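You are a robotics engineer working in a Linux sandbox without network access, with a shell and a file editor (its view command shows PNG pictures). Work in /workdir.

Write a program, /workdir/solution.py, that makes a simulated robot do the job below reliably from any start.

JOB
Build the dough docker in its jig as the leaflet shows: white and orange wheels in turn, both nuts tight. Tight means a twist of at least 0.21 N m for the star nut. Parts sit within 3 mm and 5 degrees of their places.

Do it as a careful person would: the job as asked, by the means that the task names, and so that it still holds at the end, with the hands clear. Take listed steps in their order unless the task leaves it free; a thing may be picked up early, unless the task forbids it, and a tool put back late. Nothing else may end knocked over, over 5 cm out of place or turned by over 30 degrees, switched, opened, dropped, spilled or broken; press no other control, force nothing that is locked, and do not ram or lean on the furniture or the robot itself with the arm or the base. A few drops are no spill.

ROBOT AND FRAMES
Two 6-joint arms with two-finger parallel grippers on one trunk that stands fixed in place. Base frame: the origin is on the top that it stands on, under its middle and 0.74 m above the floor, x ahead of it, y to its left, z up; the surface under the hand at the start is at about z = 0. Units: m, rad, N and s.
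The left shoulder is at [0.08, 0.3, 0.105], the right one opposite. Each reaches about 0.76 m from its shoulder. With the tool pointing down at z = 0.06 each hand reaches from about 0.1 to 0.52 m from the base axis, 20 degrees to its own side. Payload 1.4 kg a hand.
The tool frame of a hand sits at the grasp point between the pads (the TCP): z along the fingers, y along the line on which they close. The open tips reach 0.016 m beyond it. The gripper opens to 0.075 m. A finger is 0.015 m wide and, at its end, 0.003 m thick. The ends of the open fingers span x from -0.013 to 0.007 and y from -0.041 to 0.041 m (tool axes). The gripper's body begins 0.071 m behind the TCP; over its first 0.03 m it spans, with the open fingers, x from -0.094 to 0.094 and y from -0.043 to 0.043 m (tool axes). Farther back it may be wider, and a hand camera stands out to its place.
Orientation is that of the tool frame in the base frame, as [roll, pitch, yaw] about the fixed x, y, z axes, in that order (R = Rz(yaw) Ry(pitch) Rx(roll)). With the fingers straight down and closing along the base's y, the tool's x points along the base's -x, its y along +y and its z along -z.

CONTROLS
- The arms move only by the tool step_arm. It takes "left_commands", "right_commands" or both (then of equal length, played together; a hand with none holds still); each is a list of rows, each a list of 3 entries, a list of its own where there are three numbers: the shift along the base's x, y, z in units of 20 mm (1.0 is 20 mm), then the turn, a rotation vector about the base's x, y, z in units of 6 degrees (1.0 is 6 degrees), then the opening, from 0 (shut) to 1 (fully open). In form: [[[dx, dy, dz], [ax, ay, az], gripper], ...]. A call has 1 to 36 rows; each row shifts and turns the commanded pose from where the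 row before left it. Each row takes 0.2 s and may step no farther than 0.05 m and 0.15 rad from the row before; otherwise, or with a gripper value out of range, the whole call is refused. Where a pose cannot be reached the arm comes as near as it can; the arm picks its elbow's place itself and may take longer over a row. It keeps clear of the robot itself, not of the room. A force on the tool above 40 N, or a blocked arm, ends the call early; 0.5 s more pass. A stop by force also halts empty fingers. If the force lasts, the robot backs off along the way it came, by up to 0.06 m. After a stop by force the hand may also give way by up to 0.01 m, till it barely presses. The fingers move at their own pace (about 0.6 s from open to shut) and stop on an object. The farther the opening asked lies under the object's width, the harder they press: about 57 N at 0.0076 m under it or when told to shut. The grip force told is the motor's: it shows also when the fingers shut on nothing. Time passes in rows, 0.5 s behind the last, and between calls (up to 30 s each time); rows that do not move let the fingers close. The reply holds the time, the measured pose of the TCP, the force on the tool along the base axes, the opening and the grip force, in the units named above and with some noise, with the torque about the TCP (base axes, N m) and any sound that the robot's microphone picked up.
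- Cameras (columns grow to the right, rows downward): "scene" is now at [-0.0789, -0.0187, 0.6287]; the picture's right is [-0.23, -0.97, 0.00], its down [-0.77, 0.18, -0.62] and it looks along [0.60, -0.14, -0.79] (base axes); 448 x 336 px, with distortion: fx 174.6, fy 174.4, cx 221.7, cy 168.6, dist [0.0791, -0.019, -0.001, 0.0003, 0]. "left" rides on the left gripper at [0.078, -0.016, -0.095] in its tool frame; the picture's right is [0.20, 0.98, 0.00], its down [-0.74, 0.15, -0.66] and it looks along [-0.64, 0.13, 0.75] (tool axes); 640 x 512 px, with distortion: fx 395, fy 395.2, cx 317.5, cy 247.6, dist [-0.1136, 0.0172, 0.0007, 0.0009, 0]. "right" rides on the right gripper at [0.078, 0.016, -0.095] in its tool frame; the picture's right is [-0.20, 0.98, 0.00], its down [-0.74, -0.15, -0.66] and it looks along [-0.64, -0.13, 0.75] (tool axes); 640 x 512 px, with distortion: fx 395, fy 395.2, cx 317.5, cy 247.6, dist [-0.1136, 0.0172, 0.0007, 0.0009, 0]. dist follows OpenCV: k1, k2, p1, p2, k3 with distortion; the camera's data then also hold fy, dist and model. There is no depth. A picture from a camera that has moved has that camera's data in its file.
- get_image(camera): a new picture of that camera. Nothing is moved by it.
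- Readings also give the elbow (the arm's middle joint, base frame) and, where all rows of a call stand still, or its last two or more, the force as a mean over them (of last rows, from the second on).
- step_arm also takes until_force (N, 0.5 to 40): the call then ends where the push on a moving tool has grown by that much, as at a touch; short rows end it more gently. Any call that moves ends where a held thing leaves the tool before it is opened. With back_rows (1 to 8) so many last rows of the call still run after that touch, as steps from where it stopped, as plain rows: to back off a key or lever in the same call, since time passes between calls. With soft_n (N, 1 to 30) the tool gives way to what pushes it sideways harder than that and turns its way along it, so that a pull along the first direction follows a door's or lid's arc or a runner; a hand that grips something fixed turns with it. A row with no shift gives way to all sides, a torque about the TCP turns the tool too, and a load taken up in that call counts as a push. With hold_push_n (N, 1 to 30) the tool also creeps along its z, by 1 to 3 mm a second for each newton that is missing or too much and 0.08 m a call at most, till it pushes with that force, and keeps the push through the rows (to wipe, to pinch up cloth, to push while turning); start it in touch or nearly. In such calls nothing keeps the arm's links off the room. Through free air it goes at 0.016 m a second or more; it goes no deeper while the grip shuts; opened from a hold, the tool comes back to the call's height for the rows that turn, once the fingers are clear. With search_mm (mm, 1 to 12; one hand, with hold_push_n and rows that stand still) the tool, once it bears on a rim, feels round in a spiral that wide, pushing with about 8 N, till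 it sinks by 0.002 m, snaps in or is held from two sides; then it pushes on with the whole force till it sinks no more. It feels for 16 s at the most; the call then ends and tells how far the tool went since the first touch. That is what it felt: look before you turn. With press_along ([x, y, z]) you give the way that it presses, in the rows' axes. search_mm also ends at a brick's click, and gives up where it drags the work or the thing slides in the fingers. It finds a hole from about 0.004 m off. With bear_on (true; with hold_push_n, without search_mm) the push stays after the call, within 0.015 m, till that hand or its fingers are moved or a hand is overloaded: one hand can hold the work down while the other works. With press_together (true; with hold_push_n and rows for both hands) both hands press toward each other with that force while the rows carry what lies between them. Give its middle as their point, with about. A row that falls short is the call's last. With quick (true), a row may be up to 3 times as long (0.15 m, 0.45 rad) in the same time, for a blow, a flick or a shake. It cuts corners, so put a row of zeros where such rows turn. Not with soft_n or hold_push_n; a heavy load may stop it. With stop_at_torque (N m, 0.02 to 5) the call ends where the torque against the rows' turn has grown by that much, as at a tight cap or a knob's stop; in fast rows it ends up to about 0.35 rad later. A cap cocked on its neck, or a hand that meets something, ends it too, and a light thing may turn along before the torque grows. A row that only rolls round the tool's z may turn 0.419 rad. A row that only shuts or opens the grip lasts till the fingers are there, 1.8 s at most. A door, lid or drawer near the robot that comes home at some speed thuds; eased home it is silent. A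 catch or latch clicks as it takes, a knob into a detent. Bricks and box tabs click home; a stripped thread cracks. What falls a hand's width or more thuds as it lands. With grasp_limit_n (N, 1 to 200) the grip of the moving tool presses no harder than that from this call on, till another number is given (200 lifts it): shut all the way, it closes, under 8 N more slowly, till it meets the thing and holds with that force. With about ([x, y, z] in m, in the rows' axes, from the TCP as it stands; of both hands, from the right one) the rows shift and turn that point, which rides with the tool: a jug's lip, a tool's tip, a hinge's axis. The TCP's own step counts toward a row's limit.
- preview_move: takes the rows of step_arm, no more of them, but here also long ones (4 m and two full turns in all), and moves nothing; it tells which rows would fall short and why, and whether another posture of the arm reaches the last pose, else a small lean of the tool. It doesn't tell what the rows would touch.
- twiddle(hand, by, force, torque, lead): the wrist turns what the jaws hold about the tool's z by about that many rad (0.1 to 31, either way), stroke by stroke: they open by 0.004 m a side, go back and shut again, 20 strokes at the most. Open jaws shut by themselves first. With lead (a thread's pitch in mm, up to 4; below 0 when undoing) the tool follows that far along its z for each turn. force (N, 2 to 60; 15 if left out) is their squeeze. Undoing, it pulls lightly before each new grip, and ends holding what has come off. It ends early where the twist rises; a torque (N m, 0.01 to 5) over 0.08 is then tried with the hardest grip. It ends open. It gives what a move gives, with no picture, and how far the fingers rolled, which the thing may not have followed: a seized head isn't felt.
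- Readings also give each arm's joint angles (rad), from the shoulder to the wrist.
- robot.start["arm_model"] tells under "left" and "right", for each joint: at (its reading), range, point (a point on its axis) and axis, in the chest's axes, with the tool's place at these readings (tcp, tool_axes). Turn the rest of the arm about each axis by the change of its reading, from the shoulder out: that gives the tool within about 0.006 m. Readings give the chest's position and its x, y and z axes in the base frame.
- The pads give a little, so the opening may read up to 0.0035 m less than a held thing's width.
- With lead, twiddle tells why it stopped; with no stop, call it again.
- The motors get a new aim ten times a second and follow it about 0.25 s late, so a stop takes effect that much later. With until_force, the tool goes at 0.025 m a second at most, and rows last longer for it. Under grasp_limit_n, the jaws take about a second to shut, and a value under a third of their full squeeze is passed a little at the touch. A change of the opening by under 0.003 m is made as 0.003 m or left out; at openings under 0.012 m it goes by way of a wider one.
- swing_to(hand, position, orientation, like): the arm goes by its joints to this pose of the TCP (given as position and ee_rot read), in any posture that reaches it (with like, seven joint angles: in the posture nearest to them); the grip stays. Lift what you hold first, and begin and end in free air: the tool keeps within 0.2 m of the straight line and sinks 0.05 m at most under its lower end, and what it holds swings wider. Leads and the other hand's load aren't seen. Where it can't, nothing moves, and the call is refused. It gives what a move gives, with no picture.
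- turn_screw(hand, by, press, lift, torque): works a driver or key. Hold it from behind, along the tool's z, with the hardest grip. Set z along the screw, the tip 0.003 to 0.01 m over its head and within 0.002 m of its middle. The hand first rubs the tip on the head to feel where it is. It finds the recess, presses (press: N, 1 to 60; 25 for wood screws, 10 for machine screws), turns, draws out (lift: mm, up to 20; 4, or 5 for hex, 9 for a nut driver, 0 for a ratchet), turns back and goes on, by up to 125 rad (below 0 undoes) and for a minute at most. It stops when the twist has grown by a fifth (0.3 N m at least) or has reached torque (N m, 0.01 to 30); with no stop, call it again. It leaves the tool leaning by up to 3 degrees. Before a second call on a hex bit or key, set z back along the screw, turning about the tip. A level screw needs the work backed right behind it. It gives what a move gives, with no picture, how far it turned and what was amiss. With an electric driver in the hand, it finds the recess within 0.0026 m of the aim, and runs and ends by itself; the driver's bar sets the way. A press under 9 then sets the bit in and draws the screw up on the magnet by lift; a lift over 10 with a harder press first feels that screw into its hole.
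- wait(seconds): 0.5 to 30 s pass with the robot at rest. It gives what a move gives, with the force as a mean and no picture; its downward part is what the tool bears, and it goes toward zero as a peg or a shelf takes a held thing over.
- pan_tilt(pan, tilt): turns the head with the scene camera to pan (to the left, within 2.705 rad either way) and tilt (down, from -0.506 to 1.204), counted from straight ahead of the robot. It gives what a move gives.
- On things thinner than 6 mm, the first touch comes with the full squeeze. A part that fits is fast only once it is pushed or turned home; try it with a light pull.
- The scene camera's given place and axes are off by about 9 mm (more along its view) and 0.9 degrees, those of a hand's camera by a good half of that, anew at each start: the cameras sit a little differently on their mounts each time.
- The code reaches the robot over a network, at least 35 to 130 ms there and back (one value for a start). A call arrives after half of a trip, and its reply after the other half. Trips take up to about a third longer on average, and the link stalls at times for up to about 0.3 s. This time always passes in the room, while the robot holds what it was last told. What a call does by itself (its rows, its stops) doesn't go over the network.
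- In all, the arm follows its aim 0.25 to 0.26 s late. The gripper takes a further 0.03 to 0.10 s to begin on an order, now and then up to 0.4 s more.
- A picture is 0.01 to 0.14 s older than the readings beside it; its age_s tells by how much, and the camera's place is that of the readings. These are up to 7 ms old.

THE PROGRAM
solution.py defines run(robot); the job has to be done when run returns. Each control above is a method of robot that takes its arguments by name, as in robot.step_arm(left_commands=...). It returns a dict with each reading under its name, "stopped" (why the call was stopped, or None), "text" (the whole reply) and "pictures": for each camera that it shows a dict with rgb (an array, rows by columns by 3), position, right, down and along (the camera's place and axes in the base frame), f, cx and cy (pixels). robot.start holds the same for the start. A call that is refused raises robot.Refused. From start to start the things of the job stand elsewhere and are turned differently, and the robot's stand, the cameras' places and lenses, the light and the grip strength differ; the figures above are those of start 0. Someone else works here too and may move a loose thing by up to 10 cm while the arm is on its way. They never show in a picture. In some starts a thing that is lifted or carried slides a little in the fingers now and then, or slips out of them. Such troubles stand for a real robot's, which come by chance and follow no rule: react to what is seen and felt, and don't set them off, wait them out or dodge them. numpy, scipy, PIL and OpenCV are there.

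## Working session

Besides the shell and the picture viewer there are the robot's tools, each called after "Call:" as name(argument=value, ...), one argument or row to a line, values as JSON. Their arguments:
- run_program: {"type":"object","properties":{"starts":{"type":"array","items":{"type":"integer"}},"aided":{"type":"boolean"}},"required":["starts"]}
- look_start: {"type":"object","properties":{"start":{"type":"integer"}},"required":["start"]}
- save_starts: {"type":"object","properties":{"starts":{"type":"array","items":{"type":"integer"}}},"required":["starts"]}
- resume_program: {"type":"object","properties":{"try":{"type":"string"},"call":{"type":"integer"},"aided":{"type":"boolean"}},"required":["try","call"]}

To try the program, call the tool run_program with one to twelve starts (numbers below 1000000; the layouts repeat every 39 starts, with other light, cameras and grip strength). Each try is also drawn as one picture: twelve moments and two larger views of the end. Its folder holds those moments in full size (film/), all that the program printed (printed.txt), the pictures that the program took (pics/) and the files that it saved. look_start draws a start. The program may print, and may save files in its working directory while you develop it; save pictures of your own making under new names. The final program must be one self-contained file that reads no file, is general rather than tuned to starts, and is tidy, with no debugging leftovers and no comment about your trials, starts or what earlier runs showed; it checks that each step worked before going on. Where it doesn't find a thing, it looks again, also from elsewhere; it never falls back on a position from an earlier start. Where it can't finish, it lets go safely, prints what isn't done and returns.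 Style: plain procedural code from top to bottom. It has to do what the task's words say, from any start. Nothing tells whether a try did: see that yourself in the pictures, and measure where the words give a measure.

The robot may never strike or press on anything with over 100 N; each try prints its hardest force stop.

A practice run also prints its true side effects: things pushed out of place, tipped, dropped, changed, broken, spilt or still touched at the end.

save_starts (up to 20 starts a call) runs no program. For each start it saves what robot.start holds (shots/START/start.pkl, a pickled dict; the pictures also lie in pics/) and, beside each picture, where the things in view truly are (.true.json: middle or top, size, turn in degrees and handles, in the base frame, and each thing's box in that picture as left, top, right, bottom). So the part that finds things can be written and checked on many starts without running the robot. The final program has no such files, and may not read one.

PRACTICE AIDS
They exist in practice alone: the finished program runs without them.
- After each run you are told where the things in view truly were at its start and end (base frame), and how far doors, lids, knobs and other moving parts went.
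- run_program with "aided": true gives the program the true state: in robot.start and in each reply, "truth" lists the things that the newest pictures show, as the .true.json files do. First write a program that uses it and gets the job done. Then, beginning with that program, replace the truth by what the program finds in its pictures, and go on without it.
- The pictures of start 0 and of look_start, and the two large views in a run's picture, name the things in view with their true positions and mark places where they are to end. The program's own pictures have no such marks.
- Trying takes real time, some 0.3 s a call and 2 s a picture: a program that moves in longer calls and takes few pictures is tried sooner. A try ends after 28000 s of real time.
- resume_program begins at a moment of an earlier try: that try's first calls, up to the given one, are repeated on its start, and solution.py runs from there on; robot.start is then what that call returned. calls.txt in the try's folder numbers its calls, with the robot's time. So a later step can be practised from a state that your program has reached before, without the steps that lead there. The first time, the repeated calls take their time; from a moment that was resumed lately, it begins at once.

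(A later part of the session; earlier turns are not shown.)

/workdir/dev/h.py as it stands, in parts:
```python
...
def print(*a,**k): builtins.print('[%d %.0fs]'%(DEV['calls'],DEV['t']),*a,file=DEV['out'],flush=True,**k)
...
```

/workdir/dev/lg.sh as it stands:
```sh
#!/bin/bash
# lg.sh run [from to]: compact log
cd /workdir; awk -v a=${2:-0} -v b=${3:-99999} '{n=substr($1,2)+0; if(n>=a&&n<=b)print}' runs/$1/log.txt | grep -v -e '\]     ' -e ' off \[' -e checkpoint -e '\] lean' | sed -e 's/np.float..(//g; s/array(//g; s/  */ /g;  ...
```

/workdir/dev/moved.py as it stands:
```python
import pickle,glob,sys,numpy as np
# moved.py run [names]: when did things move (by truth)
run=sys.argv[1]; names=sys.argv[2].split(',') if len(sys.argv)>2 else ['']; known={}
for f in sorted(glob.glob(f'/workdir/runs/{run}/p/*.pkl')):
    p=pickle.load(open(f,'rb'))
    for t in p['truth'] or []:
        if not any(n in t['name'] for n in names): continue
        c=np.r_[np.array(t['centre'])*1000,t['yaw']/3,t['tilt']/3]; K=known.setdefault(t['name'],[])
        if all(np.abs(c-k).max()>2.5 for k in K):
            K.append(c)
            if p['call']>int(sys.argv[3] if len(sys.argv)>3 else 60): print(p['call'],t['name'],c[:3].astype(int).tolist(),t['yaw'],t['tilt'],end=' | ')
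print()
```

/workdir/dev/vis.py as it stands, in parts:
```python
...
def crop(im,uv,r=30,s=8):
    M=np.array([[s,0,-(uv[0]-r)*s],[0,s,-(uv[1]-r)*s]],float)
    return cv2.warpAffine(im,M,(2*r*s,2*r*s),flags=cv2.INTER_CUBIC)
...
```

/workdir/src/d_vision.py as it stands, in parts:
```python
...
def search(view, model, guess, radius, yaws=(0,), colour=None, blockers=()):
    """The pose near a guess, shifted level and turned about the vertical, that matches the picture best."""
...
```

View /tmp/m.png

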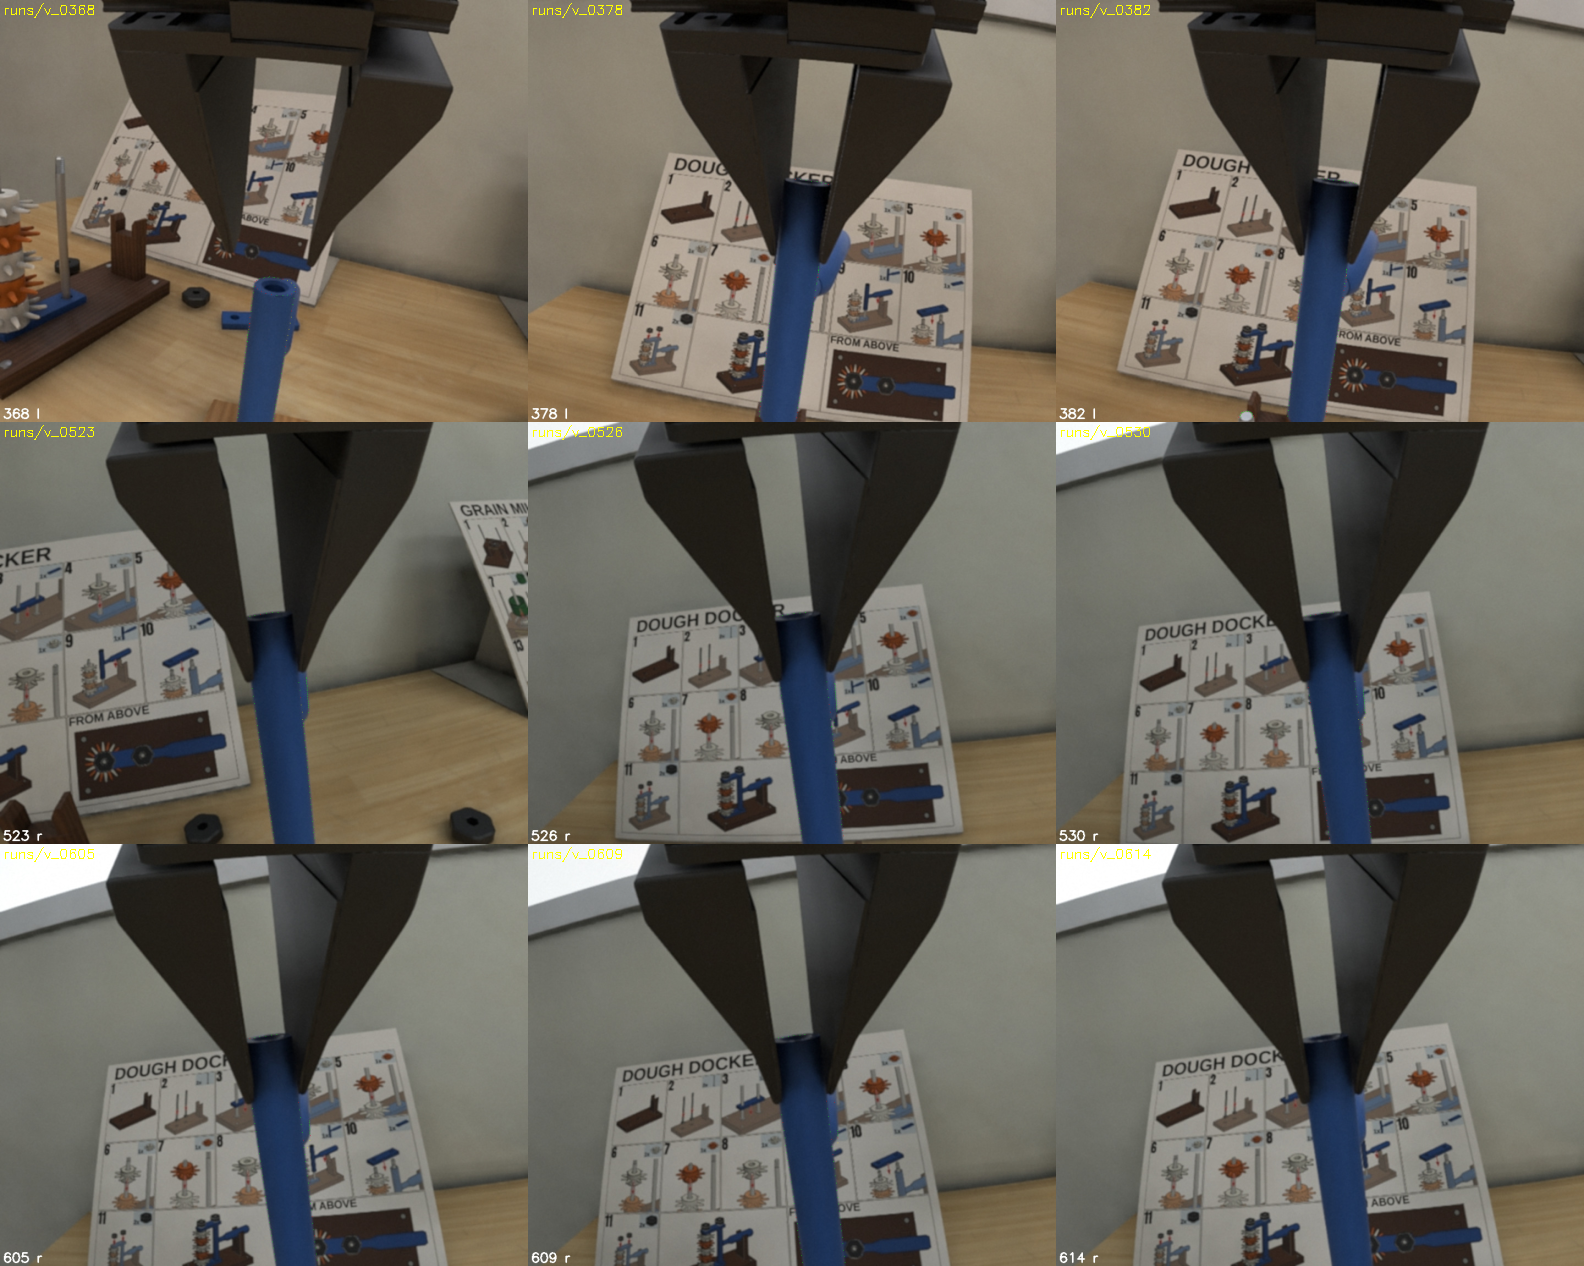

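```bash
cd /workdir && W=120 dev/lg.sh 026_start116 83 125; python3 dev/moved.py 026_start116 "long bolt" 83; W=120 dev/lg.sh 026_start113 76 135 | grep -v pushed; W=120 dev/lg.sh 026_start94 132 215 | grep -v pushed
```

```text
[83] STEP bolt None 0 cost 0.8 left (-0.0), 16.0))
[86] located bolt (0.79, [-0.04, 0.09, -0.03, -1.01, -0.78, 0.]))
[89] at grip [-0.99 0.07 0. -0.17 0.21 -0.22]
[92] in hand 0.68 0.71 [-0.58 1.79 -3.08 0.81 3.76 2.43]
[95] in hand 0.66 0.77 [2.34 0.31 -1.87 0.84 -6.44 -1.41]
[95] pocket 0.85 [-0.59 0.13 -0.47 0. 0. 0.]
[98] over [-2.75 2.56 11.91] [0.71 -0.71 0.]
[99] touch [-3.64 1.68 9.33] [2.3 -0.1 0.8 0.01 0.06 0.05]
[100] pushed 0.8 [6.12 -2.89 4.71] [-4.8 -1. -2.8 -0.02 0.06 -0.03]
[101] bolt in [5.81 -3.77 3.36 -0.38 -1.1 0.44] [3.6 -0.3 5.1 -0.01 0.04 0.04]
[105] inspect bolt 0 [0. 0. 0.]
[108] inspect bolt 0 [0. 0. 0.]
[110] inspect bolt 1 [3.29 -2.19 4.79]
[112] inspect bolt 1 [3.29 -2.19 4.79]
[112] look around
92 long bolt [287, 179, 111] -109.0 0 | 95 long bolt [370, 422, 103] -93.0 6 | 105 long bolt [338, 505, 15] 146.0 98 | 280 long bolt [244, 193, 112] -109.0 1 | 283 long bolt [375, 423, 100] -91.0 8 | 296 long bolt [370, 430, 85] -90.0 0 | 
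[76] STEP bolt None 0 cost 1.0 left (-76.0), 16.0))
[79] located bolt (0.67, [-0.02, -0.01, -0.39, -0.13, 0.13, 0.]))
[82] at grip [-0.71 -0.55 -0.21 0.39 0.15 -0.17]
[85] in hand 0.62 0.62 [-2.04 4.59 2.4 0.78 0.46 -0.58]
[88] in hand 0.68 0.68 [-0.22 0.33 0.69 -0.49 -0.21 1.49]
[88] pocket 0.75 [-0.58 0.31 -1.27 0. 0. 0.]
[91] over [2.46 2.67 12.17] [-0.71 -0.71 0.]
[92] touch [2.24 2.47 11.93] [3.9 0.1 3.7 -0.05 0.1 -0.07]
[99] in hand 0.66 0.66 [-0.19 0.56 0.39 -0.12 -0.04 0.31]
[99] pocket 0.74 [-0.63 0.22 -0.6 0. 0. 0.]
[102] over [3.37 2.98 11.46] [-0.71 -0.71 0.]
[103] touch [3.59 2.72 11.74] [3.1 -1.2 3.4 -0.01 0.07 0.02]
[110] in hand 0.64 0.64 [-0.17 0.65 0.53 -0.16 -0.16 -1.18]
[110] pocket 0.74 [-0.63 -0.24 -0.67 0. 0. 0.]
[113] over [1.74 3.56 12.19] [-0.71 -0.71 0.]
[114] touch [0.71 3.81 12.21] [3.3 -2.1 4.3 0.08 0.1 0.03]
[121] in hand 0.60 0.60 [-0.09 0.47 0.14 0.19 -0.01 0.44]
[121] pocket 0.75 [-0.5 -0.11 -0.64 0. 0. 0.]
[124] over [2.15 2.36 12.77] [-0.71 -0.71 0.]
[125] touch [2.38 2.2 13.32] [2.4 -0.8 5.7 0. 0.09 -0.04]
[132] in hand 0.61 0.61 [-2.47 5.15 7.42 4.34 2.11 -0.3]
[132] pocket 0.78 [-0.83 0.27 -0.86 0. 0. 0.]
[135] over [2.45 8.88 18.47] [-0.71 -0.71 0.]
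[132] jig [379.93 -70.75] -0.08 [5. 2. 6. 5. 1. 9. 10. 2. 8. 3. 8. 5. 5. 1. 4. 1. 10. 7. 2. 14. 8. 7. 3. 4. 15. 4. 6. 4.
[132] STEP bolt None 0 cost 0.8 right (14.0), 16.0))
[135] located bolt (0.71, [0.02, 0.05, 0.29, -0.65, -0.31, -0.]))
[139] at grip [0.64 0.5 -0.28 -0.08 0.45 -0.08]
[142] in hand 0.67 0.67 [-6.01 -1.83 -1.44 -1.35 4.59 -0.16]
[145] in hand 0.51 0.71 [4.1 1.88 2.6 1.77 -4.74 -0.94]
[145] pocket 0.86 [-0.39 0.39 -0.87 0. 0. 0.]
[147] over [-2.78 2.45 11.43] [0.71 -0.71 0.]
[148] touch [-3.25 2.41 9.56] [4.1 1.5 3.1 -0.05 0.08 0.01]
[155] in hand 0.69 0.69 [-0.18 0.07 -0.08 0.06 0.22 -0.4]
[155] pocket 0.88 [0.32 -0.18 -0.24 0. 0. 0.]
[158] over [-4.67 4.17 10.79] [0.71 -0.71 0.]
[159] touch [-5.05 3.16 8.77] [4.3 1.9 1.7 0.01 0.07 0.07]
[166] in hand 0.72 0.72 [-0.08 -0.09 0.02 -0.08 0.13 0.83]
[166] pocket 0.88 [0.14 0.19 -0.15 0. 0. 0.]
[169] over [-1.81 2.02 11.45] [0.71 -0.71 0.]
[170] touch [-3.74 0.51 8.5] [3.9 1.9 1.9 -0.04 0.11 0.08]
[173] bolt in [-1.58 -0.11 0.33 -0.18 0.17 0.16] [3. 1. 3.3 -0.03 0.07 0.04]
[178] inspect bolt 1 [-0.19 0.98 -0.01]
[181] inspect bolt 2 [0.27 0.82 -1.11]
[181] STEP bolt None 0 cost 0.6 right (44.0), 16.0))
[185] located bolt (0.63, [-0. , 0.03, 0.36, -0.54, -0.35, -0.]))
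[189] at grip [0.78 0.63 -0.07 -0.31 0.4 -0.16]
[192] in hand 0.49 0.54 [-1.28 -0.03 0.35 0.45 0.5 0.1]
[195] in hand 0.63 0.63 [0.46 -0.06 -0.92 -0.64 0.66 1.55]
[195] pocket 0.77 [-0.06 0.26 -0.63 0. 0. 0.]
[198] over [-2.17 -1.25 10.65] [0.71 0.71 0.]
[199] touch [-1.99 -1.46 7.78] [3. 1.8 1.3 0. 0.08 0.08]
[206] in hand 0.61 0.61 [-0.59 -0.45 -0.05 -0.38 0.65 0.8]
[206] pocket 0.74 [0.81 0.2 -0.24 0. 0. 0.]
[209] over [-3.82 -3.86 12.56] [0.71 0.71 0.]
[210] touch [-4.17 -4.88 7.56] [3.7 2. 1.9 -0.01 0.08 -0.01]
```

```bash
cd /workdir && cat > dev/crop.py <<'E'
import sys,cv2,numpy as np
# crop.py cols x0 x1 y0 y1 scale files (coordinates in the 960x768 overlays)
c,x0,x1,y0,y1=map(int,sys.argv[1:6]); s=float(sys.argv[6]); ims=[]
for f in sys.argv[7:]:
    im=cv2.resize(cv2.imread(f)[y0:y1,x0:x1],None,fx=s,fy=s,interpolation=cv2.INTER_CUBIC); cv2.putText(im,f.split('start')[1][:-4],(3,14),0,0.5,(0,255,255),1); ims.append(im)
while len(ims)%c: ims.append(ims[0]*0)
cv2.imwrite('/tmp/m.png',np.vstack([np.hstack(ims[i:i+c]) for i in range(0,len(ims),c)]))
E
python3 dev/crop.py 6 390 630 130 768 1.0 runs/026_start116/v_00{92,95}.jpg runs/026_start113/v_00{85,88}.jpg runs/026_start94/v_01{42,45,92,95}.jpg runs/026_start51/v_00{89,92}.jpg runs/026_start53/v_008[0-4].jpg
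```

```text
(no output)
```

View /tmp/m.png

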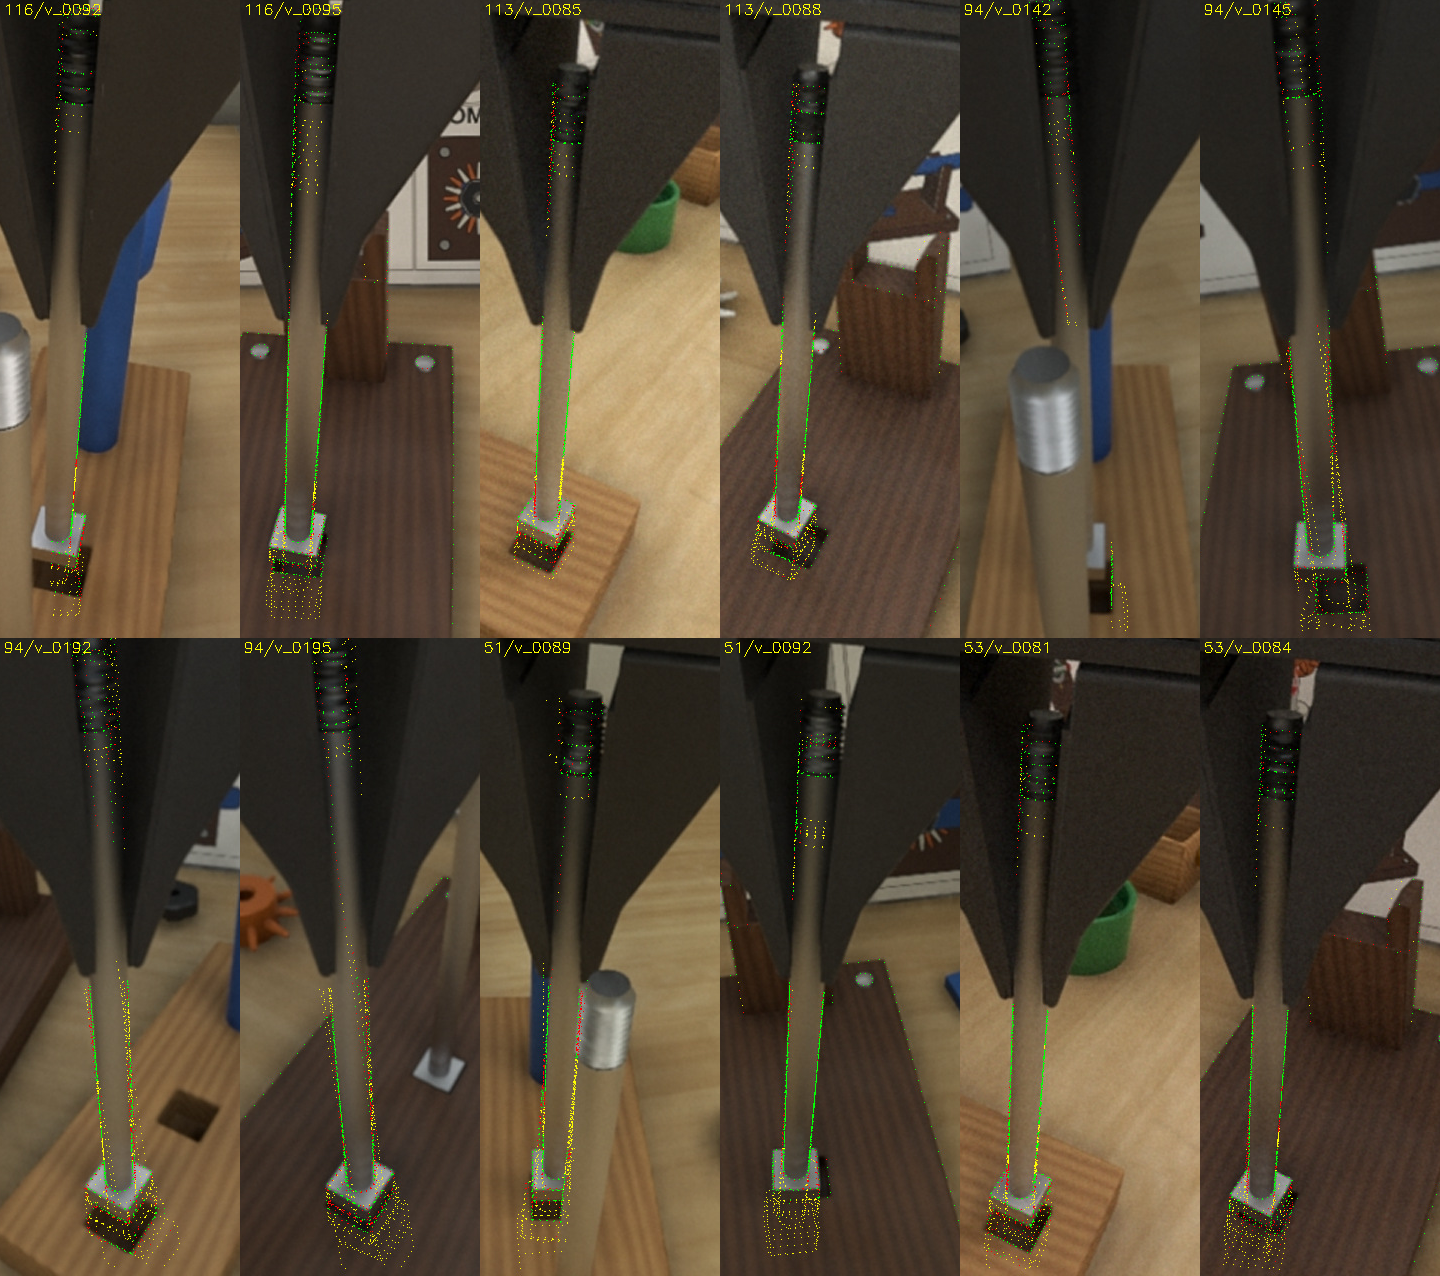

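```bash
cd /workdir && cat > dev/t66.py <<'E'
import re,sys,glob,numpy as np
np.set_printoptions(precision=1,suppress=True,linewidth=200)
num=lambda s:[float(x) for x in re.findall(r'-?\d+\.\d*(?:e-?\d+)?',s.replace('float64','').replace('float32',''))]
for f in sorted(sum([glob.glob('runs/%s_*/log.txt'%a) for a in sys.argv[1:]],[])):
    n=0; touched=False
    for l in open(f):
        m=re.search(r'\] located (\w+)',l)
        if m and 'None' not in l: kind=m[1]; n=0; touched=False
        if 'entered' in l or 'touch' in l: touched=True
        if 'slipped' in l: print(f[5:-8],l.strip())
        if '] in hand' in l and not touched and kind not in('bolt','handle'):
            n+=1; v=num(l.split('in hand')[1])
            if len(v)<8 or np.abs(v[2:5]).max()>(2.2 if n==1 else 1.4) or np.abs(v[5:7]).max()>2: print(f[5:-8],l.split()[0],kind,n,v[:2],np.array(v[2:]))
E
python3 dev/t66.py 022 023 026; W=130 dev/lg.sh 026_start99 179 215;  W=130 dev/lg.sh 026_start99 607 666 | grep -v "in hand 0.[89]"
```

```text
022_start33 [155 wheel 1 [0.16, 0.65] [ 2.6  0.3  2.   0.2 -0.7 -0.1]
023_start44 [73 side 1 [0.18, 0.25] [ 1.2  1.8  6.4 -0.3  0.6 17.2]
023_start50 [274 wheel 1 [0.78, 0.78] [-2.4  0.5  1.2 -0.1  0.  -0.3]
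023_start50 [723 nut 1 [0.73, 0.73] [-0.3  0.6 -0.1  1.3 -2.9  0.7]
026_start107 [156 side 2 [0.84, 0.84] [ 0.4 -0.4 -0.9  0.2  2.1 -1. ]
026_start113 [339 side 1 [0.74, 0.74] [-2.9 -0.9  2.1 -0.  -0.8  0.9]
026_start51 [291 side 2 [0.79, 0.79] [-1.5 -0.6  1.3  0.1  0.9  0.5]
026_start53 [287 wheel 1 [0.82, 0.82] [-2.7  0.2  0.8  0.1 -0.3 -1.8]
026_start80 [438 nut 1 [0.18, 0.96] [ 3.   2.5  2.5  0.2 -0.3  1.1]
026_start84 [467 wheel 1 [0.75, 0.75] [-3.6  0.4  0.7  0.1  0.1  0.2]
026_start94 [384 wheel 1 [0.82, 0.82] [ 1.1 -0.5  2.2 -0.1 -0.4  0.3]
026_start99 [191 side 1 [0.72, 0.78] [  5.4  -0.1 -11.6  -0.1 -19.8   0.9]
[179] inspect bolt 2 [1.17 -4.59 -3.02]
[179] STEP side arm blue 0 cost 5.0 left (179.0), 29.0))
[185] located side arm (0.87, [1.4 , 0.17, -0.55, 0.04, -0.19, 0.07]))
[188] at grip [0.02 -0.43 -0.32 -0.37 -0.15 0.51]
[191] in hand 0.72 0.78 [5.39 -0.08 -11.55 -0.06 -19.78 0.9]
[194] in hand 0.82 0.82 [-0.05 0.01 0.13 -0.01 0.2 -0.01]
[194] tips 0 [1, 1] [-1.83 1.33 -6.92 -0.73 3.57 -0.23]
[199] over [0.44 -0.29 3.1 -0.42 -0.27 -0.19] ('true along/across', [-0.52, 0.04]), 'z', 14.4))
[200] entered [-1.83 4.01 1.67 1.64 0.89 -0.09] [0.5 -3.3 2.8 0.08 0.04 -0.04]
[203] in hand 0.85 0.85 [-0.02 0. 0.02 -0.01 0.02 -0.04]
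[205] in hand 0.79 0.79 [0.02 -0. -0.02 0. 0.02 -0.11]
[205] tips 0.02 [1, 1] [0.75 -0.79 0.04 -0.15 1.44 0.]
[208] over [-0.33 0.09 3.81 -0.24 -0.09 -0.12] ('true along/across', [0.5 , 0.04]), 'z', 13.7))
[209] entered [-1.91 2.16 -0.6 1.09 0.61 -0.03] [0.6 -2.9 3.6 0.08 0.02 -0.03]
[212] in hand 0.80 0.80 [-0.04 0.01 0.01 -0.01 -0. 0.12]
[212] tips 0 [1, 1] [4.4 -6.21 0.22 1.68 0.16 0.06]
[607] inspect side arm (0.84, [0.69, 1.28, -2.89, -1.05, -2.16, 0.38]))
[607] STEP nut black 0 cost 1.4 right (-31.0), 27.0))
[612] located nut (0.95, [-0.86, 1.38, -1.22, 0.09, 0.08, 0.72]))
[618] at grip [0.18 1.52 -0.42 0.07 0.1 0.35]
[624] tips 0 [1] [-0.26 -0.9 -0.71]
[629] over [0.14 0.58 3.27 0. -0.24 0.06] ('true along/across', [1.39, 0.44]), 'z', 1.1))
[630] entered [0.06 -0.13 -0.7 -0.23 -0.79 -0.] [1.2 2.4 1.7 0. 0.03 -0.03]
[633] tips 0 [1] [-0.23 0.06 -0.]
[639] over [1.19 0.27 4.15 0.03 -0.34 -0.32] ('true along/across', [3.2 , 1.78]), 'z', -0.4))
[640] entered [1.74 -1.4 1.13 -0.32 -1.47 -0.25] [0.7 0.9 -0.4 -0.02 0.03 -0.02]
[643] tips 0 [1] [-2.1 -0.85 -0.03]
[647] over [0.58 0.09 3.83 0.01 0.08 -0.09] ('true along/across', [1.82, 1.31]), 'z', 0.6))
[648] entered [1.86 -0.48 -0.54 -0.14 -0.97 -0.01] [2. 4.5 3.7 -0.06 -0.01 -0.06]
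[651] tips 0 [1] [1.55 0.9 0.02]
[655] over [-0.44 -0.04 2.66 0.12 0.32 -0.15] ('true along/across', [-0.93, 0.46]), 'z', -1.1))
[656] entered [0.43 -0.34 -6.36 -0.04 0.12 -0.06] [4.1 3.3 2.4 -0.05 0.05 -0.03]
[660] inspect nut (0.92, [0.53, -0.74, -0.23, -0.06, 0.02, 56.64]))
[663] inspect nut (0.88, [-0.52, -0.69, 0.17, -0.05, -0.47, 57.33]))
[663] move aside nut [0.49 0.01] inf left False
[663] STEP nut black 0 cost inf None None
[663] look around
```

```bash
cd /workdir; ls; wc -l src/*.py; cat dev/mk.sh
```

```text
__pycache__
dev
pics
runs
shots
solution.py
src
src_023
start0
  126 src/a_kin.py
  121 src/b_shapes.py
  192 src/c_motion.py
  242 src/d_vision.py
   83 src/e_calib.py
  141 src/f_plan.py
  215 src/g_survey.py
  166 src/h_grip.py
  138 src/i_take.py
  193 src/j_seat.py
   73 src/k_nut.py
   85 src/l_run.py
 1775 total
#!/bin/bash
cd /workdir; cat src/*.py dev/h.py dev/$1.py > solution.py; python3 -m py_compile solution.py && wc -l solution.py
```

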